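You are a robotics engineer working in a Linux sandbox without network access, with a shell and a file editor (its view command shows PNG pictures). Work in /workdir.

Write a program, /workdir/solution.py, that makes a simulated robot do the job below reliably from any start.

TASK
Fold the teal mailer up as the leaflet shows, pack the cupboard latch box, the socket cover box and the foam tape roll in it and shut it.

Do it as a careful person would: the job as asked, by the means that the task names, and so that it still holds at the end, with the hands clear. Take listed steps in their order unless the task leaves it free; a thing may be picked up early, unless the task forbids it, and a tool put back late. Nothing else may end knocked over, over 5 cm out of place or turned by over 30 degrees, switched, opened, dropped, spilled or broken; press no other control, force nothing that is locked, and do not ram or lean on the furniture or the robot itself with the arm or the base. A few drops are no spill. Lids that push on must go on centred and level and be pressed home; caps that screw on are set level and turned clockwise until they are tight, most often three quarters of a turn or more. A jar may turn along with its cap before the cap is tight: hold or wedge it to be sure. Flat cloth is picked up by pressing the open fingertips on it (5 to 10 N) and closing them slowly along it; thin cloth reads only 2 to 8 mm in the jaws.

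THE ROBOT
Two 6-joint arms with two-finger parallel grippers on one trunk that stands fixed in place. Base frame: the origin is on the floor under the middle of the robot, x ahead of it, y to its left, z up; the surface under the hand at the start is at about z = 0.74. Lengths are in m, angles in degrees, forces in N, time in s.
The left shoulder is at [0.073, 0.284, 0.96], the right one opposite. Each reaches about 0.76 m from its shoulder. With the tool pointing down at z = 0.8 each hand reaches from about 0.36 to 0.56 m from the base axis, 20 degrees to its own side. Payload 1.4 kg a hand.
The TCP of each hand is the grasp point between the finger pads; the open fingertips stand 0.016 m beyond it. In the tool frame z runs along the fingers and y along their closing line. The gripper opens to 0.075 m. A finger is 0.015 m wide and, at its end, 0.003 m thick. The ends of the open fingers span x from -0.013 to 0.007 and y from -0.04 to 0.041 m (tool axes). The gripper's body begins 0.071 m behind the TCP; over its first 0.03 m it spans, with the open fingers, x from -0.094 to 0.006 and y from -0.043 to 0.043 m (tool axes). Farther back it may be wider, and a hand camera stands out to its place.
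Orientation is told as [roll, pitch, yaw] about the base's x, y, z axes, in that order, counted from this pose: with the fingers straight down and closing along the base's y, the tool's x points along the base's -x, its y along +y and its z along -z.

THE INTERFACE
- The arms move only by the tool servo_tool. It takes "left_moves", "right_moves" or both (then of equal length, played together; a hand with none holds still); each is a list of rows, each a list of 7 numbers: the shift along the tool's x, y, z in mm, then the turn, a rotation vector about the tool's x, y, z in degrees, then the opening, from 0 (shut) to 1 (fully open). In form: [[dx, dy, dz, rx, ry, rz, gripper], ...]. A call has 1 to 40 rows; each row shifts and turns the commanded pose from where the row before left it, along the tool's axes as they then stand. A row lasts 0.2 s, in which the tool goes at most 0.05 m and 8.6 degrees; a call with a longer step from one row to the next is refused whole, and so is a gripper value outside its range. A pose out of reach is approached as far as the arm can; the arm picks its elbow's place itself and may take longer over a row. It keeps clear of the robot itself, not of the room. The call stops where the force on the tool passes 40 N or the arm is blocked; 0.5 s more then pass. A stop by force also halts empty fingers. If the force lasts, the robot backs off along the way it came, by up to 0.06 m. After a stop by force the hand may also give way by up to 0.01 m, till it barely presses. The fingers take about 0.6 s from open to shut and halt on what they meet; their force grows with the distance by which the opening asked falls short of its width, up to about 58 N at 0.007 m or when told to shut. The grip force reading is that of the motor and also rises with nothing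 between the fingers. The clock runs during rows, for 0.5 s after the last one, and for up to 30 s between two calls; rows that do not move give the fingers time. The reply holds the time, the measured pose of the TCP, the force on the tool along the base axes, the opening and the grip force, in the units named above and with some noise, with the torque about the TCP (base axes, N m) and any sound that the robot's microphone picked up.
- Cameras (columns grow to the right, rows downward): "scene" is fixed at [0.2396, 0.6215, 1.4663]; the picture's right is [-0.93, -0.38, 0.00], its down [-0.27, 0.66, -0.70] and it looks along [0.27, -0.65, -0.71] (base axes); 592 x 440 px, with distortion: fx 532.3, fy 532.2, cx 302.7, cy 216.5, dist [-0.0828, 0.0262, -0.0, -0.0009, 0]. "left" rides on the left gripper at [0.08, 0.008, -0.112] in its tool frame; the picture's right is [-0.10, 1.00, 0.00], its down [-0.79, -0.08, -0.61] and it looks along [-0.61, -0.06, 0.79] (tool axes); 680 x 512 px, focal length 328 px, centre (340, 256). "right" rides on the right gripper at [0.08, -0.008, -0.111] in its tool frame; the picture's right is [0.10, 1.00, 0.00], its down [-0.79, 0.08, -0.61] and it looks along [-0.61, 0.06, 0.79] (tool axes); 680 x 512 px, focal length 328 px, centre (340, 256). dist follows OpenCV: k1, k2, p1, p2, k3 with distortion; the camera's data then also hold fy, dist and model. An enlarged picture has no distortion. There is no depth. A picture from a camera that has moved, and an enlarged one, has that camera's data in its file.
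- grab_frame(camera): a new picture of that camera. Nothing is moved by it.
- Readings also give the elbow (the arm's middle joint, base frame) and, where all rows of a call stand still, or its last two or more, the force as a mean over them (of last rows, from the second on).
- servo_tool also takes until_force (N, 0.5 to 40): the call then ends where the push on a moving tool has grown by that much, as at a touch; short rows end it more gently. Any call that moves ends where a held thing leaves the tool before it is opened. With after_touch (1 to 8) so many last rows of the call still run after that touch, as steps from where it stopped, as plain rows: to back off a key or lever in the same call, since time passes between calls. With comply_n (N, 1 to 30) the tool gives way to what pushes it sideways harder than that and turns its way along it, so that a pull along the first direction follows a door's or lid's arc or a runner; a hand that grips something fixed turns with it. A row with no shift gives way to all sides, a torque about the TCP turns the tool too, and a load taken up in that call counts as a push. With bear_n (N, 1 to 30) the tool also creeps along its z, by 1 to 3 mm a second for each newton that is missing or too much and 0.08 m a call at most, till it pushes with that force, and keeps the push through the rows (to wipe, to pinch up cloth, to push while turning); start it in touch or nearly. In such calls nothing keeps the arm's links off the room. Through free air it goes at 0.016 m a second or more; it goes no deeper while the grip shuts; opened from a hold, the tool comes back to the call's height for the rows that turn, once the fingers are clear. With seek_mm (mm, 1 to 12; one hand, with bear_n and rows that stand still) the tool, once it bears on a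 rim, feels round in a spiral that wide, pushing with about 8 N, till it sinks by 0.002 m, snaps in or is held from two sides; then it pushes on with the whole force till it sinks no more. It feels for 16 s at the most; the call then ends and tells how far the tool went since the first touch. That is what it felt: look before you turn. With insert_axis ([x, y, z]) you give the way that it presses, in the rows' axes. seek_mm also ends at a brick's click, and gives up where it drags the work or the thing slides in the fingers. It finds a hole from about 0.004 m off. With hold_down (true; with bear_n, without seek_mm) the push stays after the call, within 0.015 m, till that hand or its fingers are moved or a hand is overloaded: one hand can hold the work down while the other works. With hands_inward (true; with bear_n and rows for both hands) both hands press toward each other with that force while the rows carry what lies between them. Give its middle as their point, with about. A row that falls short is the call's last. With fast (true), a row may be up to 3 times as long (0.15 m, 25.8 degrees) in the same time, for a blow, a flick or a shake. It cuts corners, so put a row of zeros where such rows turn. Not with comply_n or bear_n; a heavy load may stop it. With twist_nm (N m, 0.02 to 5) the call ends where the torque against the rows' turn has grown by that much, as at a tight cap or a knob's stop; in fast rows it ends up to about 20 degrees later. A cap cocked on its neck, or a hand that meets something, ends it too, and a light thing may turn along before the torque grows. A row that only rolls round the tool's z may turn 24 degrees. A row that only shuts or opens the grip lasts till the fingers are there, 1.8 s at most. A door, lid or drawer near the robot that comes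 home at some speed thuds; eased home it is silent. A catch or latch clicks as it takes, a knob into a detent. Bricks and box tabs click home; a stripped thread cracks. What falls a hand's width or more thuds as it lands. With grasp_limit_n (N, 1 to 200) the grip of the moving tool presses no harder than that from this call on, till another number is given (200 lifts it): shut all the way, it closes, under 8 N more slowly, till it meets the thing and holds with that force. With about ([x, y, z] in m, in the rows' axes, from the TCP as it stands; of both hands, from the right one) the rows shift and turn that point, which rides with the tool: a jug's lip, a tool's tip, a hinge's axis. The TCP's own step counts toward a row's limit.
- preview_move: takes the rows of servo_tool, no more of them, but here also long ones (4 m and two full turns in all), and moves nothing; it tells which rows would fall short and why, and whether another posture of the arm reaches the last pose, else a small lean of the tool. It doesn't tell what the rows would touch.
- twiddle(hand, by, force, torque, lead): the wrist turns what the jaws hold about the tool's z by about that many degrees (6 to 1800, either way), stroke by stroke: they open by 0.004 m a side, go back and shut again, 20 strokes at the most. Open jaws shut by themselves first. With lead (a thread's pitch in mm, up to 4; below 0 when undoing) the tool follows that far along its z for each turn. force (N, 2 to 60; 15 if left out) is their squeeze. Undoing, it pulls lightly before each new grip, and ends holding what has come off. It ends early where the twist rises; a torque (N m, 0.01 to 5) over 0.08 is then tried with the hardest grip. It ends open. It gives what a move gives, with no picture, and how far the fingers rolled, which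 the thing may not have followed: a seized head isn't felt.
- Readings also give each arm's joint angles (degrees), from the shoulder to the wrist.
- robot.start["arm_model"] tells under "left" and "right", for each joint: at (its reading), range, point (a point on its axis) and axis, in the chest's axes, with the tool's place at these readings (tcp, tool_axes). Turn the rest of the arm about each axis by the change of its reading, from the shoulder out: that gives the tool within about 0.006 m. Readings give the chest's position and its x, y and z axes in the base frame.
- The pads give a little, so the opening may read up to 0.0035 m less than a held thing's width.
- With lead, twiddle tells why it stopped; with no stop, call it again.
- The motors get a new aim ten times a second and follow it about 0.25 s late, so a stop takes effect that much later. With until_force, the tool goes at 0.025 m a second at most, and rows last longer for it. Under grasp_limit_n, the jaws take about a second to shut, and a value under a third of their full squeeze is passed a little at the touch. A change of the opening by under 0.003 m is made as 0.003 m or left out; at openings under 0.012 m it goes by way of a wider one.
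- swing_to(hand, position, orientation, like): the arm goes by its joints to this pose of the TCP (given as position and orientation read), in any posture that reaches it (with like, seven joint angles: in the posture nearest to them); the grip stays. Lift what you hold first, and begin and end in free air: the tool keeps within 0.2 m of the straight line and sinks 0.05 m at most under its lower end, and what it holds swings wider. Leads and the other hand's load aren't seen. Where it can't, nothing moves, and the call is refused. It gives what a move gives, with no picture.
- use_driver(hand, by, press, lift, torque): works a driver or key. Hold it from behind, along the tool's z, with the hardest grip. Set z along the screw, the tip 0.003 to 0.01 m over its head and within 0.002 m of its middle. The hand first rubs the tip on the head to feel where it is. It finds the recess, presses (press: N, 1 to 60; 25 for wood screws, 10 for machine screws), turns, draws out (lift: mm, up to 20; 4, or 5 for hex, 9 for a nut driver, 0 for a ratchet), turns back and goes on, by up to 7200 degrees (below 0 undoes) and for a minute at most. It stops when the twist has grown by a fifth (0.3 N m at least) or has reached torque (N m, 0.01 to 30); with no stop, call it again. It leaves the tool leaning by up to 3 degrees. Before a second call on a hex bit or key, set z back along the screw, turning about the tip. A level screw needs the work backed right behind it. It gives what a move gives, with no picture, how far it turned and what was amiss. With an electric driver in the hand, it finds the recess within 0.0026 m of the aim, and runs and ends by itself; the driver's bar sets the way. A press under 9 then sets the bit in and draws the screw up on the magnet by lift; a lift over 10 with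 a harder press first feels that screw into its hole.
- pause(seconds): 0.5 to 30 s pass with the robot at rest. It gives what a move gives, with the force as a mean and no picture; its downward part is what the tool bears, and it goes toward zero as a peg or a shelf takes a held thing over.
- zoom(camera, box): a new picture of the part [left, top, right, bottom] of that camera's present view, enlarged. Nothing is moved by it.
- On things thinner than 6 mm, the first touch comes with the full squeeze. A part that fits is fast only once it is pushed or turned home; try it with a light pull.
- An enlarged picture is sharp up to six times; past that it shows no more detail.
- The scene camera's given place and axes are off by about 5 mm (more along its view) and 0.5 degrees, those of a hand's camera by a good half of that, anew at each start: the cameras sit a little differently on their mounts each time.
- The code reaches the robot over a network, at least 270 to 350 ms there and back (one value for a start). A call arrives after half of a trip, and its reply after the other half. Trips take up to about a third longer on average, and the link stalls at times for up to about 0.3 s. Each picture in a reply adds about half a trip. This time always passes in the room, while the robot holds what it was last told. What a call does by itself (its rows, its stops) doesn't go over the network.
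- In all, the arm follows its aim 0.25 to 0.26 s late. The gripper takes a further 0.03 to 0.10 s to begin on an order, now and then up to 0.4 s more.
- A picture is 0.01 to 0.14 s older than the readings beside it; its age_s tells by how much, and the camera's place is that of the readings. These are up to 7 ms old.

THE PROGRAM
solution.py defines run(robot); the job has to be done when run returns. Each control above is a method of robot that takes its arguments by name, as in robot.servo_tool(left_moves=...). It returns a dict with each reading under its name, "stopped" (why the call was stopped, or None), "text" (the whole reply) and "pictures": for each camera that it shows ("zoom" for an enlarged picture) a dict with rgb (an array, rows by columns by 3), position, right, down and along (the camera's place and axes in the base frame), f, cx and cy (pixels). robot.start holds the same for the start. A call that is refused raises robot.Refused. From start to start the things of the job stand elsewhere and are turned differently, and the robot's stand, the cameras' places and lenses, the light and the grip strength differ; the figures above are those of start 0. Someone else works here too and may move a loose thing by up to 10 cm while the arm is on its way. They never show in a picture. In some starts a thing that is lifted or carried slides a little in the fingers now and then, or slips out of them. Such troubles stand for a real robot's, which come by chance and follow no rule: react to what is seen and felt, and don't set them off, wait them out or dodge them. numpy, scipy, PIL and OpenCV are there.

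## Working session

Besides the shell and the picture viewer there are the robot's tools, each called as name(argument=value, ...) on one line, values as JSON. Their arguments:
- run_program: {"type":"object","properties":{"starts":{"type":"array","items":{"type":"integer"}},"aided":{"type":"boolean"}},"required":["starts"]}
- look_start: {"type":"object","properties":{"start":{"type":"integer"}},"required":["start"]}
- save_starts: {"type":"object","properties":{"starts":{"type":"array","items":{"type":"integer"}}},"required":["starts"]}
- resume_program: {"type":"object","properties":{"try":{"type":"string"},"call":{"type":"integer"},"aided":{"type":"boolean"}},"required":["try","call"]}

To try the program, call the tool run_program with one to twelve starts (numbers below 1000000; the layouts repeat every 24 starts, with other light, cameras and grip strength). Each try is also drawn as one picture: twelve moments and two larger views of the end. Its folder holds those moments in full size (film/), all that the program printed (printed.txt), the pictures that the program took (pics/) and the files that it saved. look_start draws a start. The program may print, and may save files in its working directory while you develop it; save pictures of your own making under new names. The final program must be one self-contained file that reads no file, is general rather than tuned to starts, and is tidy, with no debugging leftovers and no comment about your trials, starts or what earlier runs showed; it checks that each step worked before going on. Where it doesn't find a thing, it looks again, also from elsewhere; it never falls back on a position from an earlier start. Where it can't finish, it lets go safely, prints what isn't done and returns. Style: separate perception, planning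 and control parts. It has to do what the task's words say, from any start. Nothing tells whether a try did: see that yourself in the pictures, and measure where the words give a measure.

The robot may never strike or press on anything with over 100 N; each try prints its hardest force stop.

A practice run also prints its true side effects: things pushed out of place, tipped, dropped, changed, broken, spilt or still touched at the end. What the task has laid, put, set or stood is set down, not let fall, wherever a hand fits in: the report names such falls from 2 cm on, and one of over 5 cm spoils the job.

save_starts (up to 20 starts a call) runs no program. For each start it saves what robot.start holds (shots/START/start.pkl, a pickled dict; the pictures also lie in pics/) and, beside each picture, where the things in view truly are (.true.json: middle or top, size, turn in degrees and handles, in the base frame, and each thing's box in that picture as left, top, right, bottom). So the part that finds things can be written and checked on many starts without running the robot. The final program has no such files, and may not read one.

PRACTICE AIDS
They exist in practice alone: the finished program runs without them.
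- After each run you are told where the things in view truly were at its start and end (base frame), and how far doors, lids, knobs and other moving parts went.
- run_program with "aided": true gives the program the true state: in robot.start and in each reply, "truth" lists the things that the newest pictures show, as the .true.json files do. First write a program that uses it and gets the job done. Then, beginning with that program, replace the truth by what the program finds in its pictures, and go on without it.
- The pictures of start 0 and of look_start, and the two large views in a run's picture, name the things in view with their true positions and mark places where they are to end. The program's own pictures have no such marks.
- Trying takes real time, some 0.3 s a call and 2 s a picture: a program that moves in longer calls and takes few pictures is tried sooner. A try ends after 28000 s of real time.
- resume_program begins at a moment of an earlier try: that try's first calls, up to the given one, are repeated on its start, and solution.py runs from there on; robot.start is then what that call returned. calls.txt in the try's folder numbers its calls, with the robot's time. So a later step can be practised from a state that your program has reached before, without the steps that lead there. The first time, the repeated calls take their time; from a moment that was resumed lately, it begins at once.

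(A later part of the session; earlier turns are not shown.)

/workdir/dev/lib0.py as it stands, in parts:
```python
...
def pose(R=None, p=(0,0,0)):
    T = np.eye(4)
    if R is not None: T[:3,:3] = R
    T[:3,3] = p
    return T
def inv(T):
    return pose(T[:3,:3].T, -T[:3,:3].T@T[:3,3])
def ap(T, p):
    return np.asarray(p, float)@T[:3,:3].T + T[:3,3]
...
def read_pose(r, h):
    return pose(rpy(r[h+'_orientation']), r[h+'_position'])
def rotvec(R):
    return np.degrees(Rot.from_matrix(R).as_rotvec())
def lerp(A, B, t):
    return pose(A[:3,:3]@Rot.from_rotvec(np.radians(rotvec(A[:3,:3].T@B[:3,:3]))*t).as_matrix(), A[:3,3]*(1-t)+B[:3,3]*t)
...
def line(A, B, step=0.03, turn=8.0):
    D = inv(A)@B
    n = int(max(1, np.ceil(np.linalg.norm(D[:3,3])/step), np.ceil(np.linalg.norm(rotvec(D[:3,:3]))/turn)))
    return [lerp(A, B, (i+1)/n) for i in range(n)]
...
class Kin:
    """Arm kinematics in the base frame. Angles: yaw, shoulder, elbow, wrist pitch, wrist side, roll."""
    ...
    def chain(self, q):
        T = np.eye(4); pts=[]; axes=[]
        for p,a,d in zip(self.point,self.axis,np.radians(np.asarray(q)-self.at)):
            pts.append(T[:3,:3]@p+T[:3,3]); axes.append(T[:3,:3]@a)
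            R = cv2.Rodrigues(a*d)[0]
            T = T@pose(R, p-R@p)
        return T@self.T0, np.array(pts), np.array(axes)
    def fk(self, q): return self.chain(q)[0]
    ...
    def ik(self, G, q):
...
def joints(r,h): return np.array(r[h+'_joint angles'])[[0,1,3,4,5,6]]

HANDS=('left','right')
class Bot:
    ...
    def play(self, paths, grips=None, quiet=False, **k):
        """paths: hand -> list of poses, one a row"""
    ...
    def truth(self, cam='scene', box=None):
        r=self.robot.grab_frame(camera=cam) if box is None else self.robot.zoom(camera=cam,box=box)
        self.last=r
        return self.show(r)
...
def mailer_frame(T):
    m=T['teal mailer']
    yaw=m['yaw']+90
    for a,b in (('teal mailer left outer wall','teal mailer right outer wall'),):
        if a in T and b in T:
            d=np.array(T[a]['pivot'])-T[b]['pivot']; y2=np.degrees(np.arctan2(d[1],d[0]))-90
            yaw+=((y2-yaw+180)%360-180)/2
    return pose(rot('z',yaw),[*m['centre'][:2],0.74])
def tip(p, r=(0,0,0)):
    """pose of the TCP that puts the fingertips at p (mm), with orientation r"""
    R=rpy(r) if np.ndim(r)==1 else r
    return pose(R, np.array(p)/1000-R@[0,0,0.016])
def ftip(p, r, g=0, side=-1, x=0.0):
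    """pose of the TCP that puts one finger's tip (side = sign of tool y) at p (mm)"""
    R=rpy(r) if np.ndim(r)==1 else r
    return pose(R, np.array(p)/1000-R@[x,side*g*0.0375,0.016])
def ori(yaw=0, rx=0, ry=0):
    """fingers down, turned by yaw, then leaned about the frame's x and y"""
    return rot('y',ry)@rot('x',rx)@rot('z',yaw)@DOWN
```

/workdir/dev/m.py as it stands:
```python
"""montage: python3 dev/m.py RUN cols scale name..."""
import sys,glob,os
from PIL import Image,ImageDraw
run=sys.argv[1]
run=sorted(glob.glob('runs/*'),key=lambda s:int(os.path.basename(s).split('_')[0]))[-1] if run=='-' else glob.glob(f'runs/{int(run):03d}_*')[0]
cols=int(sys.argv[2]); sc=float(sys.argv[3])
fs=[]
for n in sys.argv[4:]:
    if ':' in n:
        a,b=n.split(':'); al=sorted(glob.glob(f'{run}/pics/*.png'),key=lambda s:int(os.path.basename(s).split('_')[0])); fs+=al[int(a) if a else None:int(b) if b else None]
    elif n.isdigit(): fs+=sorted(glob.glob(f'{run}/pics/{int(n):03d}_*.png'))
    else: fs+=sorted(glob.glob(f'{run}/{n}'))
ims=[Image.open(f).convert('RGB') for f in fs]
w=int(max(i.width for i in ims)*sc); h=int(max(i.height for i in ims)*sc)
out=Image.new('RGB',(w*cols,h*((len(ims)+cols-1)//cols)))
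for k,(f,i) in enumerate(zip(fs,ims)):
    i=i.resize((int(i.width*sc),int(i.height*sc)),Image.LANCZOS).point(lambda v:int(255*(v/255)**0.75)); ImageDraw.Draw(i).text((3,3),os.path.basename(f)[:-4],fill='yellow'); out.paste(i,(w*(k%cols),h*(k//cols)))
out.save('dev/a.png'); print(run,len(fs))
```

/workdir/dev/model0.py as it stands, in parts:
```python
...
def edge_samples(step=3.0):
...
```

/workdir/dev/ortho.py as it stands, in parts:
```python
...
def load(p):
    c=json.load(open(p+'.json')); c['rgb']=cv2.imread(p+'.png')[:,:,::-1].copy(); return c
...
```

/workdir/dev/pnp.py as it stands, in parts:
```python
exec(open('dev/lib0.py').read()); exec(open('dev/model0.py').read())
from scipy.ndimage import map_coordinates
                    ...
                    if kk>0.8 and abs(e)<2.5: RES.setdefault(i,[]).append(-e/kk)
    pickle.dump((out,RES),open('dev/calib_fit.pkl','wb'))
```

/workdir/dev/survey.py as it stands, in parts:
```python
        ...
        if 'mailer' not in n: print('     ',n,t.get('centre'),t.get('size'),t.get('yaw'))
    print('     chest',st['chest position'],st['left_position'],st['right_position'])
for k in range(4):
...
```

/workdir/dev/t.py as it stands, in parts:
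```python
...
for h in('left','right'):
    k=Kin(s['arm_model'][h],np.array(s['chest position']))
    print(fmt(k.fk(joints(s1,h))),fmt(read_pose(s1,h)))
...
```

```bash
cd /workdir; cat > dev/calfit.py <<'E'
exec(open('dev/lib0.py').read()); exec(open('dev/model0.py').read())
from scipy.optimize import least_squares
np.set_printoptions(linewidth=200,suppress=True,precision=2)
out,RES=pickle.load(open('dev/calib_fit.pkl','rb'))
ES=edge_samples(); G={}
for i,v in RES.items():
    n,p,d=ES[i]; key=(n.rstrip('LR'),round(d[0],2),round(d[1]*np.sign(p[1]),2)); G.setdefault(key,[]).extend(v)
print({k:(round(np.median(v),2),len(v)) for k,v in sorted(G.items()) if len(v)>40}.__repr__().replace('np.float64',''))
def delta(x): return pose(cv2.Rodrigues(np.array(x[3:6]))[0],x[:3])
def grav(k,q):
    T,p,a=k.chain(q)
    ms=[(1.2,(p[1]+p[2])/2,2),(1.0,(p[2]+p[3])/2,3),(0.45,p[3]*.3+p[4]*.7,4),(0.4,p[5],5),(0.7,p[5]+T[:3,2]*0.04,6)]
    return np.array([sum(np.cross(c-p[j],[0,0,-9.81*m])@a[j] for m,c,n in ms if j<n) for j in range(6)])
for mode in ('off','off+flex','off+flex+lash','off+flex+lash+geo'):
  for st,(start,M,L) in out.items():
    K={h:Kin(start['arm_model'][h],np.array(start['chest position'])) for h in HANDS}
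    D=[]
    for h,r,C0,C,Hs,cmd,n in L:
        q=joints(r,h); T=read_pose(r,h); q,_=K[h].ik(T,q)
        D.append((HANDS.index(h),q,inv(T)@M@C0,C,grav(K[h],q),K[h]))
    def f(x,full=False):
        Mx=M@delta([x[0],x[1],0,0,0,x[2]]); R=[]
        for i,q,mount,C,g,k in D:
            y=x[3+30*i:33+30*i]; dq=y[:6].copy()
            if 'flex' in mode: dq+=y[12:18]*g
            if 'lash' in mode: dq+=y[18:24]*np.tanh(g/0.08)
            B=delta(y[24:30]) if 'geo' in mode else np.eye(4)
            T=B@k.fk(q+dq); Cm=T@mount@delta(y[6:12])
            Tt=Mx@C@inv(mount@delta(y[6:12]))
            R.append(np.r_[(ap(Tt,[0,0,.016])-ap(T,[0,0,.016]))*1000,rotvec(Tt[:3,:3]@T[:3,:3].T)*4])
        if full: return np.array(R)
        pri=np.r_[x[:2]/0.0005,x[2]/0.004]
        for i in(0,1):
            y=x[3+30*i:33+30*i]; pri=np.r_[pri,y[:6]/3,y[6:9]/.003,y[9:12]/.005,y[12:18]/1,y[18:24]/1,y[24:27]/.003,y[27:30]/0.01]
        return np.r_[np.ravel(R),pri*.5]
    s=least_squares(f,np.zeros(63),loss='soft_l1',x_scale='jac',max_nfev=15); R=f(s.x,True)
    print(mode,st,'rms',np.sqrt((R**2).mean(0))/[1,1,1,4,4,4],'med',np.median(np.abs(R),0)/[1,1,1,4,4,4])
    if mode!='off':
      for i in(0,1):
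        y=s.x[3+30*i:33+30*i]; print('    off',y[:6],'mount',y[6:9]*1000,np.degrees(y[9:12]),'flex',y[12:18],'lash',y[18:24], *(('geo',y[24:27]*1000,np.degrees(y[27:30])) if 'geo' in mode else ()))
E
time python3 dev/calfit.py
```

```text
{('back', (-0.0), (1.0)): ((0.75), 175), ('back', (1.0), (0.0)): ((0.55), 161), ('base', np.int64(-1), (0.0)): ((-0.21), 277), ('base', np.int64(0), (-1.0)): ((-0.31), 1588), ('base', np.int64(0), (1.0)): ((-0.55), 1512), ('base', np.int64(1), (0.0)): ((-0.1), 272), ('ear_b', (-1.0), (0.0)): ((-0.49), 1625), ('ear_b', (-0.71), (0.71)): ((-0.65), 130), ('ear_b', (-0.0), (1.0)): ((-0.44), 1772), ('ear_b', (0.87), (0.5)): ((-0.45), 767), ('ear_b', (1.0), (0.05)): ((0.04), 627), ('ear_f', (-1.0), (0.05)): ((-0.01), 558), ('ear_f', (-0.87), (0.5)): ((-0.27), 558), ('ear_f', (0.0), (1.0)): ((-0.15), 1145), ('ear_f', (0.71), (0.71)): ((-0.26), 105), ('ear_f', (1.0), (-0.0)): ((-0.21), 1828), ('flap', (-0.0), (1.0)): ((-0.27), 420), ('flap', (0.2), (0.98)): ((-0.24), 60), ('flap', (0.56), (0.83)): ((0.2), 43), ('front', (-1.0), (0.0)): ((0.27), 2198), ('front', (-0.97), (-0.26)): ((0.41), 97), ('front', (-0.71), (-0.71)): ((0.22), 87), ('front', (-0.26), (-0.97)): ((-0.15), 67), ('front', (-0.0), (1.0)): ((0.76), 113), ('inner', (-1.0), (0.04)): ((-0.25), 1681), ('inner', (-0.0), (1.0)): ((0.56), 375), ('inner', (1.0), (0.04)): ((-0.2), 1690), ('lid', (-0.0), (1.0)): ((0.7), 108), ('outer', (-1.0), (0.0)): ((-0.12), 2726), ('outer', (-0.93), (-0.38)): ((-0.39), 114), ('outer', (-0.0), (1.0)): ((0.59), 100), ('outer', (0.93), (-0.38)): ((-0.37), 145), ('outer', (1.0), (0.0)): ((-0.06), 2508), ('top', (-1.0), (0.0)): ((-0.22), 153), ('top', (1.0), (0.0)): ((-0.36), 180), ('wing', (-0.97), (0.22)): ((-0.34), 462), ('wing', (-0.9), (0.43)): ((-0.11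), 672), ('wing', (-0.74), (0.67)): ((-0.04), 789), ('wing', (-0.65), (0.76)): ((0.11), 760), ('wing', (-0.0), (1.0)): ((0.35), 428), ('wing', (0.95), (0.33)): ((0.1), 316)}
off 10 rms [0.78 0.78 0.86 0.21 0.19 0.17] med [0.4  0.41 0.54 0.1  0.08 0.11]
off 21 rms [14.13  0.91  2.44  0.67  0.43  2.35] med [0.62 0.55 0.89 0.14 0.1  0.13]
off 23 rms [0.91 0.73 1.33 0.24 0.25 0.21] med [0.64 0.7  1.19 0.16 0.08 0.12]
off+flex 10 rms [0.76 0.71 0.78 0.17 0.13 0.18] med [0.35 0.41 0.43 0.08 0.09 0.11]
    off [ 0.29 -0.33 -0.23  0.03  2.19  1.5 ] mount [-1.59 -0.14 -4.36] [ 0.07 -0.05 -0.01] flex [-0.    0.06  0.07  0.37 -0.3   0.  ] lash [ 0. -0.  0.  0.  0.  0.]
    off [ 0.77 -0.41  0.33 -0.63  1.5  -2.9 ] mount [-2.5   1.84 -1.76] [ 0.1  -0.21 -0.15] flex [-0.    0.02 -0.07  0.48 -0.24 -0.  ] lash [0. 0. 0. 0. 0. 0.]
off+flex 21 rms [14.07  0.75  2.58  0.6   0.42  2.37] med [0.49 0.47 0.45 0.14 0.13 0.16]
    off [-2.44  1.12 -1.39  3.11  1.7   1.59] mount [-2.28  1.3   2.01] [-0.13  0.08  0.07] flex [ 0.    0.    0.17  0.51 -0.33 -0.  ] lash [-0.  0. -0. -0.  0.  0.]
    off [ 2.97 -1.25  0.9  -3.88  0.88 -5.27] mount [ 2.09 -0.67 -0.24] [0.23 0.29 0.02] flex [ 0.    0.11 -0.14  0.46 -0.63 -0.  ] lash [0. 0. 0. 0. 0. 0.]
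off+flex 23 rms [0.81 0.81 1.07 0.16 0.24 0.22] med [0.59 0.67 0.68 0.08 0.08 0.12]
    off [-0.42 -1.58  0.63 -1.79 -0.72  1.22] mount [-0.96 -0.86 -6.01] [-0.59  0.01 -0.02] flex [-0.    0.12  0.11  0.17 -0.07 -0.  ] lash [ 0.  0.  0. -0. -0. -0.]
    off [ 0.04 -1.93  1.35 -1.49  1.68  1.32] mount [ 2.96  0.53 -0.09] [ 0.12 -0.03 -0.08] flex [ 0.    0.12 -0.    0.34 -0.73  0.  ] lash [0. 0. 0. 0. 0. 0.]
off+flex+lash 10 rms [0.65 0.7  0.75 0.16 0.1  0.17] med [0.32 0.46 0.41 0.07 0.07 0.11]
    off [ 0.25 -0.21 -0.22  0.02  2.22  1.46] mount [-1.67 -0.18 -4.38] [ 0.08 -0.06 -0.03] flex [-0.    0.06  0.05  0.2  -1.09  0.  ] lash [ 0.   -0.02 -0.02  0.16  0.22  0.  ]
    off [ 0.74 -0.34  0.41 -0.63  1.52 -2.93] mount [-2.42  1.79 -1.77] [ 0.11 -0.19 -0.14] flex [ 0.    0.02 -0.12  0.36 -0.81 -0.  ] lash [ 0.   -0.04  0.05  0.14  0.19 -0.  ]
off+flex+lash 21 rms [14.02  0.76  2.63  0.57  0.42  2.38] med [0.53 0.57 0.47 0.12 0.13 0.16]
    off [-2.52  1.11 -1.31  3.15  1.72  1.54] mount [-2.36  1.2   2.1 ] [-0.11  0.08  0.07] flex [ 0.   -0.01  0.16  0.47 -1.21  0.  ] lash [-0.    0.09 -0.12  0.04  0.3   0.  ]
    off [ 2.95 -1.12  0.77 -3.83  0.91 -5.32] mount [ 2.19 -0.94 -0.04] [0.23 0.3  0.03] flex [-0.    0.12 -0.16  0.33 -1.52 -0.  ] lash [-0.   -0.1   0.08  0.17  0.26  0.  ]
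off+flex+lash 23 rms [0.81 0.78 0.98 0.16 0.19 0.2 ] med [0.61 0.51 0.62 0.1  0.06 0.12]
    off [-0.5  -1.23  0.39 -1.76 -0.68  1.16] mount [-1.02 -0.98 -6.  ] [-0.56 -0.01 -0.03] flex [-0.    0.11  0.09  0.04 -1.24 -0.  ] lash [ 0.   -0.13  0.04  0.17  0.37 -0.  ]
    off [-0.04 -1.53  1.   -1.43  1.7   1.22] mount [3.08 0.4  0.02] [ 0.16 -0.01 -0.06] flex [ 0.    0.11 -0.02  0.21 -1.91  0.  ] lash [-0.   -0.17  0.11  0.14  0.41 -0.  ]
off+flex+lash+geo 10 rms [0.6  0.66 0.46 0.13 0.09 0.13] med [0.42 0.42 0.29 0.08 0.05 0.11]
    off [-0.88  0.46  0.24  0.06  1.5   1.51] mount [-1.32 -0.14 -4.22] [ 0.03 -0.03  0.01] flex [0.   0.02 0.01 0.13 0.13 0.  ] lash [0.   0.05 0.03 0.17 0.05 0.  ] geo [11.13  2.97 -2.65] [ 0.13 -0.93 -1.27]
    off [ 0.12 -0.14  0.57 -0.68  1.39 -2.98] mount [-2.58  1.9  -1.95] [ 0.09 -0.19 -0.13] flex [ 0.    0.02 -0.13  0.31 -0.44 -0.  ] lash [-0.   -0.02  0.06  0.15  0.15 -0.  ] geo [ 1.96  0.34 -0.54] [-0.03 -0.25  0.39]
off+flex+lash+geo 21 rms [14.02  0.61  2.62  0.52  0.38  2.35] med [0.43 0.45 0.34 0.08 0.07 0.1 ]
    off [-1.87  0.98 -0.37  3.2   1.1   1.43] mount [-1.9   1.66  1.74] [-0.16  0.08  0.07] flex [ 0.   -0.03  0.1   0.32 -0.37  0.  ] lash [-0.    0.11 -0.04  0.06  0.19 -0.  ] geo [17.31  2.09 -4.8 ] [ 0.27 -0.71 -1.52]
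    off [-0.19  0.01  0.9  -3.57  0.17 -5.61] mount [ 1.67 -0.91  0.2 ] [0.23 0.27 0.12] flex [ 0.    0.04 -0.19  0.21 -0.79 -0.  ] lash [ 0.    0.    0.1   0.21  0.27 -0.  ] geo [ 3.09 -1.53 -3.85] [-0.18 -1.15  0.48]
off+flex+lash+geo 23 rms [0.57 0.68 0.46 0.15 0.08 0.12] med [0.39 0.47 0.29 0.06 0.04 0.07]
    off [-1.27  0.73  0.04 -1.51 -1.47  1.47] mount [-0.84 -1.04 -5.32] [-0.51  0.09  0.06] flex [-0.    0.01  0.01  0.13 -0.14 -0.  ] lash [0.   0.08 0.   0.18 0.16 0.  ] geo [ 7.96  7.78 -2.07] [ 0.18 -1.04 -0.82]
    off [-0.55 -0.1   1.25 -1.47  1.06  1.57] mount [2.76 0.36 0.31] [ 0.19 -0.1  -0.13] flex [ 0.    0.04 -0.11  0.22 -0.64  0.  ] lash [-0.   -0.01  0.14  0.16  0.17  0.  ] geo [ 8.99 -5.16 -1.46] [-0.14 -0.94  1.02]
real	1m30.141s
user	1m44.363s
sys	0m0.068s
```

```bash
cd /workdir; cat > dev/mkcal.py <<'E'
exec(open('dev/lib0.py').read())
from scipy.optimize import least_squares
out,RES=pickle.load(open('dev/calib_fit.pkl','rb'))
def delta(x): return pose(cv2.Rodrigues(np.array(x[3:6]))[0],x[:3])
CAL={}
for st,(start,M,L) in out.items():
    K={h:Kin(start['arm_model'][h],np.array(start['chest position'])) for h in HANDS}
    D=[]
    for h,r,C0,C,Hs,cmd,n in L:
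        q=joints(r,h); T=read_pose(r,h); q,_=K[h].ik(T,q)
        if np.linalg.norm((C-C0)[:3,3])<0.04: D.append((HANDS.index(h),q,inv(T)@M@C0,C,K[h]))
    def f(x,full=False):
        Mx=M@delta([x[0],x[1],0,0,0,x[2]]); R=[]
        for i,q,mount,C,k in D:
            y=x[3+12*i:15+12*i]
            T=k.fk(q+y[:6]); Tt=Mx@C@inv(mount@delta(y[6:12]))
            R.append(np.r_[(ap(Tt,[0,0,.016])-ap(T,[0,0,.016]))*1000,rotvec(Tt[:3,:3]@T[:3,:3].T)*3])
        if full: return np.array(R)
        pri=np.r_[x[:2]/0.0005,x[2]/0.004]
        for i in(0,1):
            y=x[3+12*i:15+12*i]; pri=np.r_[pri,y[:6]/3,y[6:9]/.003,y[9:12]/.005]
        return np.r_[np.ravel(R),pri*.5]
    s=least_squares(f,np.zeros(27),loss='soft_l1',x_scale='jac',max_nfev=15); R=f(s.x,True); x=s.x
    print(st,np.sqrt((R**2).mean(0)).round(2))
    CAL[st]=dict(key=start['left_position'],off={h:x[3+12*i:9+12*i].round(3).tolist() for i,h in enumerate(HANDS)},mount={h:x[9+12*i:15+12*i].round(5).tolist() for i,h in enumerate(HANDS)},M=(M@delta([x[0],x[1],0,0,0,x[2]])).round(6).tolist())
open('dev/cal.py','w').write('CAL='+repr(CAL)+'\nMODEL='+repr(start['arm_model'])+'\n')
E
python3 dev/mkcal.py
cat > dev/lib1.py <<'E'
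class Bot2(Bot):
    """commands in the true frame"""
    def __init__(self, robot, st=None):
        self.robot=robot; self.r=robot.start
        self.st=st if st is not None else min(CAL,key=lambda s:np.abs(np.array(CAL[s]['key'])-robot.start['left_position']).sum())
        c=CAL[self.st]; self.off={h:np.array(c['off'][h]) for h in HANDS}; self.M=np.array(c['M'])
        self.K={h:Kin(MODEL[h],np.array([0,0.0002,0.96])) for h in HANDS}
        self.cmd={h:read_pose(self.r,h) for h in HANDS}
        self.g={h:min(1,self.r[h+'_width']/0.075) for h in HANDS}
        self.q={h:joints(self.r,h) for h in HANDS}
        self.aim={h:self.true(h) for h in HANDS}
    def true(self,h,r=None):
        r=r or self.r; q,_=self.K[h].ik(read_pose(r,h),joints(r,h)); return self.K[h].fk(q+self.off[h])
    def conv(self,h,T):
        q,e=self.K[h].ik(T,self.q[h]+self.off[h]); self.q[h]=q-self.off[h]
        if e>2e-3: print('   IK short',h,round(e,4),q.round())
        return self.K[h].fk(self.q[h])
    def move(self, left=None, right=None, g=None, step=0.02, turn=7.5, quiet=False, hold=0, **k):
        """left/right: lists of poses in the mailer frame"""
        W={h:([P] if isinstance(P,np.ndarray) else list(P)) for h,P in (('left',left),('right',right)) if P is not None}
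        n=max(len(P) for P in W.values()); paths={h:[] for h in W}
        for i in range(n):
            G={h:self.M@P[min(i,len(P)-1)] for h,P in W.items()}
            m=max(len(line(self.aim[h],G[h],step,turn)) for h in W)
            for h in W:
                paths[h]+=[self.conv(h,lerp(self.aim[h],G[h],(j+1)/m)) for j in range(m)]; self.aim[h]=G[h]
        for h in W: paths[h]+=[paths[h][-1]]*hold
        if g is not None and not isinstance(g,dict): g={h:g for h in W}
        self.play(paths,g,quiet=True,**k)
        for h in W:
            if self.r['stopped']: self.aim[h]=self.true(h)
            if not quiet: self.say(h)
        return self.r
    def tipat(self,h,side=0): return ap(inv(self.M)@self.true(h),[0,side*self.r[h+'_width']/2,0.016])*1000
    def say(self,h):
        a=ap(inv(self.M)@self.aim[h],[0,0,0.016])*1000
        snd=[l for l in self.r['text'].split('\n') if not l.startswith(('left','right','chest','time'))]
        print(f"t={self.r['time']} {h[0]} aim {a.round().tolist()} d {(self.tipat(h)-a).round(1).tolist()} F {self.r[h+'_wrist_force']} w {self.r[h+'_width']}",*snd)
    def relocate(self,T):
        m=T['teal mailer']; self.M=mailer_frame(T)
E
cat > dev/build.sh <<'E'
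cat dev/lib0.py dev/cal.py dev/lib1.py dev/$1 > solution.py; python3 -m py_compile solution.py; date
E
cat > dev/exp3.py <<'E'
def run(robot):
    b=Bot2(robot)
    L=ori(-90,-20,0)
    b.move(left=[tip([0,30,150],L),tip([0,30,20],L)],g=0,quiet=True,step=0.04)
    b.move(left=tip([0,30,-25],L),step=0.01)
    r,g={10:(ori(0,20,0),0.3),21:(ori(90,4,0),0),23:(ori(0,5,0),0.3)}[b.st]
    F=lambda y,z: ftip([0,y,z],r,g,x=0.006 if b.st==21 else 0)
    if b.st==21:
        r=ori(-75,4,0); F=lambda y,z: ftip([0,y,z],r,g,x=0.006)
    b.move(right=[F(-262,120),F(-262,20)],g=g,quiet=True,step=0.04)
    for p in ((-258,-5),(-240,-4),(-228,-3),(-228,5),(-228,12),(-228,25),(-218,55)):
        b.move(right=F(*p),step=0.005)
        if p[1] in(-3,12,55): b.truth('right',[260,150,420,270])
    for p in ([(-180,55)],[(-140,55)],[(-200,55)],[(-100,55)],[(-200,55)]):
        b.move(right=[F(*q) for q in p],step=0.015,quiet=True)
        b.truth('right')
E
sh dev/build.sh exp3.py
```

```text
10 [0.77 0.77 0.85 0.67 0.58 0.51]
21 [0.82 0.84 1.13 0.97 0.67 0.65]
23 [0.9  0.73 1.3  0.72 0.79 0.64]
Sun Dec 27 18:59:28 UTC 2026
```

run_program(starts=[10,21,23], aided=true)

```text
start 10: the program ran to its end; ended at 33 s after 23 calls; force stops 0; side effects: kit mailer is still touched; picture: runs/012_start10/film.png
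truly, at the start (base frame, m): teal mailer middle [0.379, -0.05, 0.741], turned -86.0 degrees; cupboard latch box middle [0.507, 0.376, 0.749], turned -176.0 degrees; teal mailer inside top [0.382, -0.049, 0.743], turned -86.0 degrees; socket cover box middle [0.301, -0.363, 0.748], turned 26.0 degrees; foam tape roll middle [0.462, -0.394, 0.748], turned 134.0 degrees; teal mailer left front ear middle [0.281, 0.057, 0.741], turned to -0.0 degrees (shut 90.0, open 0.0); teal mailer right inner wall middle [0.394, -0.258, 0.741], turned to 0.0 degrees (shut 90.0, open 0.0); teal mailer right wall top middle [0.391, -0.219, 0.741], turned to 0.0 degrees (shut 90.0, open 0.0); teal mailer front wall middle [0.289, -0.056, 0.741], turned to -0.0 degrees (shut 90.0, open 0.0); teal mailer right outer wall middle [0.388, -0.179, 0.741], turned to -0.0 degrees (shut 90.0, open 0.0); teal mailer left outer wall middle [0.369, 0.08, 0.741], turned to -0.0 degrees (shut 90.0, open 0.0); teal mailer right front ear middle [0.298, -0.17, 0.741], turned to -0.0 degrees (shut 90.0, open 0.0); teal mailer left wall top middle [0.366, 0.12, 0.741], turned to 0.0 degrees (shut 90.0, open 0.0); teal mailer left inner wall middle [0.363, 0.159, 0.741], turned to 0.0 degrees (shut 90.0, open 0.0); teal mailer right back ear middle [0.476, -0.157, 0.741], turned to 0.0 degrees (shut 90.0, open 0.0); teal mailer left back ear middle [0.459, 0.071, 0.741], turned to 0.0 degrees (shut 90.0, open 0.0)
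truly, at the end (base frame, m): teal mailer middle [0.379, -0.05, 0.741], turned -86.0 degrees; cupboard latch box middle [0.507, 0.376, 0.749], turned -176.0 degrees; teal mailer inside top [0.383, -0.05, 0.743], turned -86.0 degrees; socket cover box middle [0.301, -0.363, 0.748], turned 26.0 degrees; foam tape roll middle [0.462, -0.394, 0.748], turned 134.0 degrees; teal mailer right inner wall middle [0.393, -0.247, 0.768], turned to 40.1 degrees (shut 90.0, open 0.0); teal mailer right wall top middle [0.391, -0.219, 0.742], turned to 5.7 degrees (shut 90.0, open 0.0); teal mailer back wall middle [0.469, -0.043, 0.741], turned to 0.0 degrees (shut 90.0, open 0.0); teal mailer right outer wall middle [0.388, -0.18, 0.742], turned to 0.0 degrees (shut 90.0, open 0.0); teal mailer left outer wall middle [0.369, 0.08, 0.741], turned to 0.0 degrees (shut 90.0, open 0.0); teal mailer front wall middle [0.289, -0.056, 0.741], turned to 0.0 degrees (shut 90.0, open 0.0); teal mailer left back ear middle [0.459, 0.07, 0.742], turned to 0.0 degrees (shut 90.0, open 0.0); teal mailer left front ear middle [0.282, 0.057, 0.742], turned to 0.0 degrees (shut 90.0, open 0.0); teal mailer left wall top middle [0.366, 0.12, 0.742], turned to -0.0 degrees (shut 90.0, open 0.0); teal mailer right front ear middle [0.298, -0.17, 0.742], turned to 0.0 degrees (shut 90.0, open 0.0); teal mailer right back ear middle [0.476, -0.157, 0.742], turned to 0.0 degrees (shut 90.0, open 0.0)
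truly, parts that move: teal mailer left front ear turns from 90 (shut) to 0 (open) degrees: -0 at the start, -0 to -0 on the way, 0 at the end; teal mailer right inner wall turns from 90 (shut) to 0 (open) degrees: 0 at the start, 0 to 44.4 on the way, 40.1 at the end; teal mailer right wall top turns from 90 (shut) to 0 (open) degrees: 0 at the start, 0 to 16.5 on the way, 5.7 at the end; teal mailer front wall turns from 90 (shut) to 0 (open) degrees: -0 at the start, -0 to -0 on the way, 0 at the end; teal mailer right outer wall turns from 90 (shut) to 0 (open) degrees: -0 at the start, -0.1 to 9.1 on the way, 0 at the end; teal mailer left outer wall turns from 90 (shut) to 0 (open) degrees: -0 at the start, -0 to -0 on the way, 0 at the end; teal mailer right front ear turns from 90 (shut) to 0 (open) degrees: -0 at the start, -0 to -0 on the way, 0 at the end; teal mailer left wall top turns from 90 (shut) to 0 (open) degrees: 0 at the start, 0 to 0 on the way, -0 at the end
t=5.8 l aim [0.0, 30.0, -25.0] d [0.8, -2.3, 27.5] F [-6.5, 5.1, 13.7] w 0.0
t=9.9 r aim [-0.0, -247.0, -1.0] d [0.9, -1.5, 5.1] F [-1.2, -1.7, 4.1] w 0.0222
t=11.6 r aim [-0.0, -229.0, -0.0] d [2.9, -8.8, 4.5] F [5.1, -3.8, 2.5] w 0.0222
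t=13.1 r aim [-0.0, -217.0, 1.0] d [3.3, -15.2, 3.1] F [2.1, -5.6, 3.7] w 0.0225
   TRUTH [0.379, -0.05, 0.741] -86.0 0 {}
t=14.9 r aim [-0.0, -217.0, 9.0] d [2.3, -14.6, -4.0] F [3.4, -4.3, -1.0] w 0.0225
t=16.2 r aim [-0.0, -217.0, 16.0] d [2.3, -14.5, -4.8] F [-0.1, -3.7, -2.1] w 0.0225
   TRUTH [0.379, -0.05, 0.741] -86.0 0 {'riw': 0.7, 'rwt': 0.9, 'row': 1.7}
t=18.2 r aim [-0.0, -217.0, 29.0] d [2.0, -13.7, -4.9] F [1.5, -3.1, -1.2] w 0.0222
t=20.5 r aim [-0.0, -207.0, 59.0] d [2.1, -14.1, -4.8] F [0.0, -3.1, -0.8] w 0.0225
   TRUTH [0.379, -0.05, 0.741] -86.0 0 {'riw': 10.1, 'rwt': 10.7, 'row': 9.1}
   TRUTH [0.379, -0.05, 0.741] -86.0 0 {'riw': 44.4, 'rwt': 16.0}
   TRUTH [0.379, -0.05, 0.741] -86.0 0 {'riw': 40.1, 'rwt': 5.7}
   TRUTH [0.379, -0.05, 0.741] -86.0 0 {'riw': 40.1, 'rwt': 5.7}
   TRUTH [0.379, -0.05, 0.741] -86.0 0 {'rwt': 5.7, 'riw': 40.1}
   TRUTH [0.379, -0.05, 0.741] -86.0 0 {'riw': 40.1, 'rwt': 5.7}

start 21: the program ran to its end; ended at 36 s after 23 calls; force stops 0; side effects: kit mailer is still touched; picture: runs/012_start21/film.png
truly, at the start (base frame, m): teal mailer middle [0.361, -0.027, 0.741], turned -92.0 degrees; cupboard latch box middle [0.329, 0.377, 0.749], turned -160.0 degrees; teal mailer inside top [0.365, -0.027, 0.743], turned -92.0 degrees; socket cover box middle [0.497, -0.34, 0.748], turned -46.0 degrees; foam tape roll middle [0.24, -0.242, 0.748], turned -127.0 degrees; teal mailer left outer wall middle [0.366, 0.103, 0.741], turned to -0.0 degrees (shut 90.0, open 0.0); teal mailer left front ear middle [0.276, 0.09, 0.741], turned to -0.0 degrees (shut 90.0, open 0.0); teal mailer left wall top middle [0.367, 0.143, 0.741], turned to 0.0 degrees (shut 90.0, open 0.0); teal mailer left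 inner wall middle [0.368, 0.182, 0.741], turned to 0.0 degrees (shut 90.0, open 0.0); teal mailer left back ear middle [0.454, 0.084, 0.741], turned to 0.0 degrees (shut 90.0, open 0.0); teal mailer front wall middle [0.271, -0.024, 0.741], turned to -0.0 degrees (shut 90.0, open 0.0); teal mailer right front ear middle [0.268, -0.138, 0.741], turned to -0.0 degrees (shut 90.0, open 0.0); teal mailer right outer wall middle [0.356, -0.157, 0.741], turned to -0.0 degrees (shut 90.0, open 0.0); teal mailer right wall top middle [0.355, -0.197, 0.741], turned to 0.0 degrees (shut 90.0, open 0.0); teal mailer right inner wall middle [0.354, -0.236, 0.741], turned to 0.0 degrees (shut 90.0, open 0.0); teal mailer back wall middle [0.452, -0.03, 0.741], turned to -0.0 degrees (shut 90.0, open 0.0)
truly, at the end (base frame, m): teal mailer middle [0.361, -0.027, 0.741], turned -92.0 degrees; cupboard latch box middle [0.329, 0.377, 0.749], turned -160.0 degrees; teal mailer inside top [0.365, -0.027, 0.743], turned -92.0 degrees; socket cover box middle [0.497, -0.34, 0.748], turned -46.0 degrees; foam tape roll middle [0.24, -0.242, 0.748], turned -127.0 degrees; teal mailer right inner wall middle [0.354, -0.236, 0.742], turned to 0.3 degrees (shut 90.0, open 0.0); teal mailer right wall top middle [0.355, -0.197, 0.742], turned to 0.2 degrees (shut 90.0, open 0.0); teal mailer left outer wall middle [0.366, 0.103, 0.741], turned to 0.0 degrees (shut 90.0, open 0.0); teal mailer front wall middle [0.271, -0.024, 0.741], turned to 0.0 degrees (shut 90.0, open 0.0); teal mailer back wall middle [0.452, -0.031, 0.741], turned to 0.0 degrees (shut 90.0, open 0.0); teal mailer right outer wall middle [0.357, -0.157, 0.741], turned to 0.0 degrees (shut 90.0, open 0.0); teal mailer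 left back ear middle [0.454, 0.083, 0.742], turned to 0.0 degrees (shut 90.0, open 0.0); teal mailer left front ear middle [0.276, 0.09, 0.742], turned to 0.0 degrees (shut 90.0, open 0.0); teal mailer left wall top middle [0.367, 0.142, 0.742], turned to -0.0 degrees (shut 90.0, open 0.0); teal mailer right back ear middle [0.446, -0.144, 0.742], turned to 0.0 degrees (shut 90.0, open 0.0); teal mailer right front ear middle [0.268, -0.138, 0.742], turned to 0.0 degrees (shut 90.0, open 0.0)
truly, parts that move: teal mailer left outer wall turns from 90 (shut) to 0 (open) degrees: -0 at the start, -0 to -0 on the way, 0 at the end; teal mailer left front ear turns from 90 (shut) to 0 (open) degrees: -0 at the start, -0 to -0 on the way, 0 at the end; teal mailer left wall top turns from 90 (shut) to 0 (open) degrees: 0 at the start, 0 to 0 on the way, -0 at the end; teal mailer left inner wall turns from 90 (shut) to 0 (open) degrees: 0 at the start, 0 to 0 on the way, -0 at the end; teal mailer left back ear turns from 90 (shut) to 0 (open) degrees: 0 at the start, 0 to 0 on the way, 0 at the end; teal mailer front wall turns from 90 (shut) to 0 (open) degrees: -0 at the start, -0 to -0 on the way, 0 at the end; teal mailer right front ear turns from 90 (shut) to 0 (open) degrees: -0 at the start, -0 to -0 on the way, 0 at the end; teal mailer right outer wall turns from 90 (shut) to 0 (open) degrees: -0 at the start, -0 to 4.8 on the way, 0 at the end
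t=6.1 l aim [-0.0, 30.0, -25.0] d [0.1, 0.2, 26.9] F [-7.1, 6.9, 16.2] w 0.0
t=12.2 r aim [2.0, -264.0, -5.0] d [1.2, -0.7, 3.2] F [-0.2, -0.4, 2.7] w 0.0
t=13.9 r aim [2.0, -246.0, -4.0] d [1.5, -6.3, 2.2] F [2.1, -2.4, 3.3] w 0.0
t=15.4 r aim [2.0, -234.0, -3.0] d [1.3, -17.3, 1.0] F [0.5, -6.8, 3.4] w 0.0
   TRUTH [0.361, -0.027, 0.741] -92.0 0 {}
t=17.2 r aim [2.0, -234.0, 5.0] d [1.1, -17.4, -5.0] F [1.4, -5.7, -1.5] w 0.0
t=18.5 r aim [2.0, -234.0, 12.0] d [1.0, -17.5, -5.0] F [1.0, -4.1, -2.0] w 0.0
   TRUTH [0.361, -0.027, 0.741] -92.0 0 {'riw': 0.9, 'rwt': 1.1, 'row': 2.3}
t=20.6 r aim [2.0, -234.0, 25.0] d [0.9, -16.3, -5.6] F [-0.3, -2.7, -0.6] w 0.0
t=22.9 r aim [2.0, -224.0, 55.0] d [-2.1, -3.5, -3.5] F [-0.6, -0.7, -1.6] w 0.0
   TRUTH [0.361, -0.027, 0.741] -92.0 0 {}
   TRUTH [0.361, -0.027, 0.741] -92.0 0 {}
   TRUTH [0.361, -0.027, 0.741] -92.0 0 {}
   TRUTH [0.361, -0.027, 0.741] -92.0 0 {}
   TRUTH [0.361, -0.027, 0.741] -92.0 0 {}
   TRUTH [0.361, -0.027, 0.741] -92.0 0 {}

start 23: the program ran to its end; ended at 32 s after 23 calls; force stops 0; side effects: kit mailer is still touched; picture: runs/012_start23/film.png
truly, at the start (base frame, m): teal mailer middle [0.397, -0.02, 0.741], turned -88.0 degrees; cupboard latch box middle [0.389, 0.371, 0.749], turned -125.0 degrees; teal mailer inside top [0.401, -0.02, 0.743], turned -88.0 degrees; socket cover box middle [0.255, -0.246, 0.748], turned 110.0 degrees; foam tape roll middle [0.523, -0.362, 0.748], turned 160.0 degrees; teal mailer right inner wall middle [0.404, -0.229, 0.741], turned to 0.0 degrees (shut 90.0, open 0.0); teal mailer right wall top middle [0.403, -0.19, 0.741], turned to 0.0 degrees (shut 90.0, open 0.0); teal mailer right front ear middle [0.312, -0.137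, 0.741], turned to -0.0 degrees (shut 90.0, open 0.0); teal mailer right outer wall middle [0.402, -0.15, 0.741], turned to -0.0 degrees (shut 90.0, open 0.0); teal mailer left front ear middle [0.305, 0.091, 0.741], turned to -0.0 degrees (shut 90.0, open 0.0); teal mailer right back ear middle [0.49, -0.132, 0.741], turned to 0.0 degrees (shut 90.0, open 0.0); teal mailer front wall middle [0.307, -0.023, 0.741], turned to 0.0 degrees (shut 90.0, open 0.0); teal mailer left outer wall middle [0.393, 0.109, 0.741], turned to -0.0 degrees (shut 90.0, open 0.0); teal mailer left wall top middle [0.392, 0.149, 0.741], turned to 0.0 degrees (shut 90.0, open 0.0); teal mailer left inner wall middle [0.391, 0.188, 0.741], turned to 0.0 degrees (shut 90.0, open 0.0); teal mailer back wall middle [0.488, -0.018, 0.741], turned to -0.0 degrees (shut 90.0, open 0.0)
truly, at the end (base frame, m): teal mailer middle [0.398, -0.021, 0.741], turned -88.0 degrees; cupboard latch box middle [0.389, 0.371, 0.749], turned -125.0 degrees; teal mailer inside top [0.402, -0.021, 0.743], turned -88.0 degrees; socket cover box middle [0.255, -0.246, 0.748], turned 110.0 degrees; foam tape roll middle [0.523, -0.362, 0.748], turned 160.0 degrees; teal mailer right wall top middle [0.403, -0.19, 0.742], turned to -0.0 degrees (shut 90.0, open 0.0); teal mailer right inner wall middle [0.404, -0.23, 0.742], turned to 0.0 degrees (shut 90.0, open 0.0); teal mailer right outer wall middle [0.402, -0.151, 0.742], turned to 0.0 degrees (shut 90.0, open 0.0); teal mailer front wall middle [0.308, -0.024, 0.741], turned to 0.0 degrees (shut 90.0, open 0.0); teal mailer left outer wall middle [0.394, 0.109, 0.741], turned to 0.0 degrees (shut 90.0, open 0.0); teal mailer back wall middle [0.488,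 -0.018, 0.741], turned to 0.0 degrees (shut 90.0, open 0.0); teal mailer left front ear middle [0.305, 0.09, 0.742], turned to 0.0 degrees (shut 90.0, open 0.0); teal mailer left back ear middle [0.483, 0.096, 0.741], turned to 0.0 degrees (shut 90.0, open 0.0); teal mailer right front ear middle [0.312, -0.137, 0.742], turned to 0.0 degrees (shut 90.0, open 0.0); teal mailer right back ear middle [0.49, -0.132, 0.742], turned to 0.0 degrees (shut 90.0, open 0.0); teal mailer left wall top middle [0.392, 0.149, 0.742], turned to -0.0 degrees (shut 90.0, open 0.0)
truly, parts that move: teal mailer right inner wall turns from 90 (shut) to 0 (open) degrees: 0 at the start, 0 to 0.1 on the way, 0 at the end; teal mailer right wall top turns from 90 (shut) to 0 (open) degrees: 0 at the start, -0.1 to 0 on the way, -0 at the end; teal mailer right front ear turns from 90 (shut) to 0 (open) degrees: -0 at the start, -0 to -0 on the way, 0 at the end; teal mailer right outer wall turns from 90 (shut) to 0 (open) degrees: -0 at the start, -0 to -0 on the way, 0 at the end; teal mailer left front ear turns from 90 (shut) to 0 (open) degrees: -0 at the start, -0 to -0 on the way, 0 at the end; teal mailer right back ear turns from 90 (shut) to 0 (open) degrees: 0 at the start, 0 to 0 on the way, 0 at the end; teal mailer front wall turns from 90 (shut) to 0 (open) degrees: 0 at the start, 0 to 0 on the way, 0 at the end; teal mailer left outer wall turns from 90 (shut) to 0 (open) degrees: -0 at the start, -0 to -0 on the way, 0 at the end
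t=6.0 l aim [-0.0, 30.0, -25.0] d [0.3, -1.8, 27.8] F [-4.7, 5.0, 13.2] w 0.0
t=10.1 r aim [-0.0, -247.0, -4.0] d [2.2, -1.6, 4.4] F [1.3, -1.9, 1.3] w 0.0221
t=11.7 r aim [-0.0, -229.0, -3.0] d [1.7, -4.7, 4.0] F [-0.4, -1.6, 1.3] w 0.0221
t=13.3 r aim [-0.0, -217.0, -2.0] d [1.5, -15.5, 2.9] F [-1.1, -4.4, 3.2] w 0.0221
   TRUTH [0.398, -0.021, 0.741] -88.0 0 {}
t=15.0 r aim [-0.0, -217.0, 6.0] d [-0.8, -15.8, -3.6] F [0.1, -3.9, -1.7] w 0.0223
t=16.2 r aim [-0.0, -217.0, 13.0] d [-0.7, -4.0, -3.4] F [3.9, -0.1, -2.6] w 0.0221
   TRUTH [0.398, -0.021, 0.741] -88.0 0 {}
t=18.2 r aim [-0.0, -217.0, 26.0] d [-1.2, -3.3, -3.6] F [1.0, -0.9, -1.4] w 0.0221
t=20.4 r aim [-0.0, -207.0, 56.0] d [-1.8, -4.0, -3.2] F [-0.6, -0.5, -3.4] w 0.0221
   TRUTH [0.398, -0.021, 0.741] -88.0 0 {}
   TRUTH [0.398, -0.021, 0.741] -88.0 0 {}
   TRUTH [0.398, -0.021, 0.741] -88.0 0 {}
   TRUTH [0.398, -0.021, 0.741] -88.0 0 {}
   TRUTH [0.398, -0.021, 0.741] -88.0 0 {}
   TRUTH [0.398, -0.021, 0.741] -88.0 0 {}
```

```bash
cd /workdir; sed -i "s|glob.glob(f'runs/{int(run):03d}_\*')\[0\]|glob.glob(f'runs/{run}*')[0]|" dev/m.py; python3 dev/m.py 012_start10 3 0.7 3:9
```

```text
runs/012_start10 6
```

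View /workdir/dev/a.png

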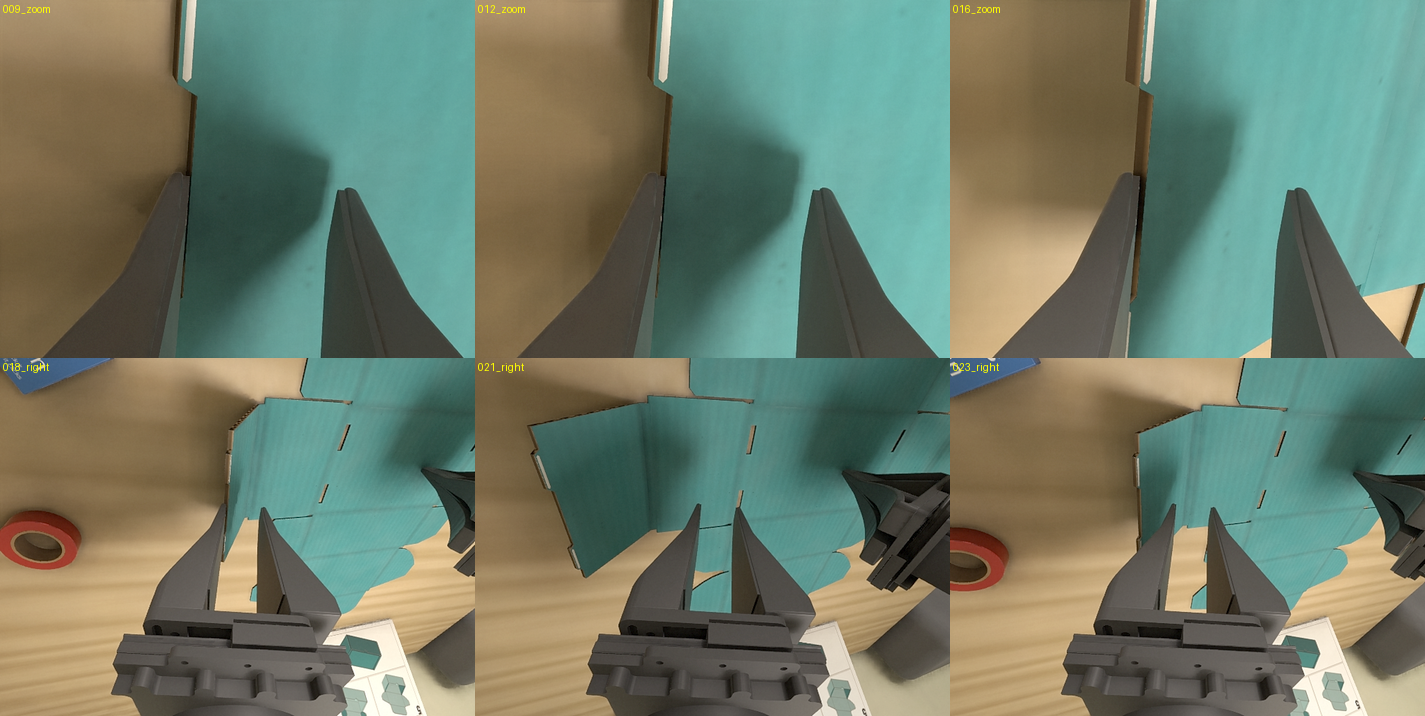

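```bash
cd /workdir; cat > dev/exp3.py <<'E'
def run(robot):
    b=Bot2(robot)
    if b.st!=23:
        L=ori(-90,-20,0)
        b.move(left=[tip([0,30,150],L),tip([0,30,20],L)],g=0,quiet=True,step=0.04)
        b.move(left=tip([0,30,-25],L),step=0.01,quiet=True)
    else:
        L=ori(0,0,-15)
        L=ori(-90,-10,-15)
        b.move(left=[tip([90,0,150],L),tip([90,0,20],L)],g=0,quiet=True,step=0.04)
        b.move(left=tip([90,0,-30],L),step=0.01,quiet=True)
    g=0.3
    for tilt,dz,pre,sp in [(t,dz,pre,sp) for dz,pre,sp in ((-5,20,0.006),(-8,26,0.010)) for t in (10,20,30,40,50)]:
        if b.st!=23:
            r=ori(0,tilt,0); F=lambda u,z: ftip([0,-244+u,z],r,g)
        else:
            r=ori(90,0,-tilt); F=lambda u,z: ftip([-126.5+u,-22,z],r,g,side=1)
        b.move(right=[F(-12,60),F(-12,15)] if tilt==10 else F(-12,15),g=g,quiet=True,step=0.04)
        b.move(right=[F(-10,dz),F(pre,dz)],step=0.006,quiet=True)
        p0=b.tipat('right',1 if b.st==23 else -1)
        b.move(right=F(pre,24 if b.st!=23 else 16),step=sp,quiet=True)
        p1=b.tipat('right',1 if b.st==23 else -1)
        print(tilt,dz,pre,p0.round(1),p1.round(1),b.r['right_wrist_force'],end='')
        b.truth('right')
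        b.move(right=F(-12,20),quiet=True)
E
sh dev/build.sh exp3.py
```

```text
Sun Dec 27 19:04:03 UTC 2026
```

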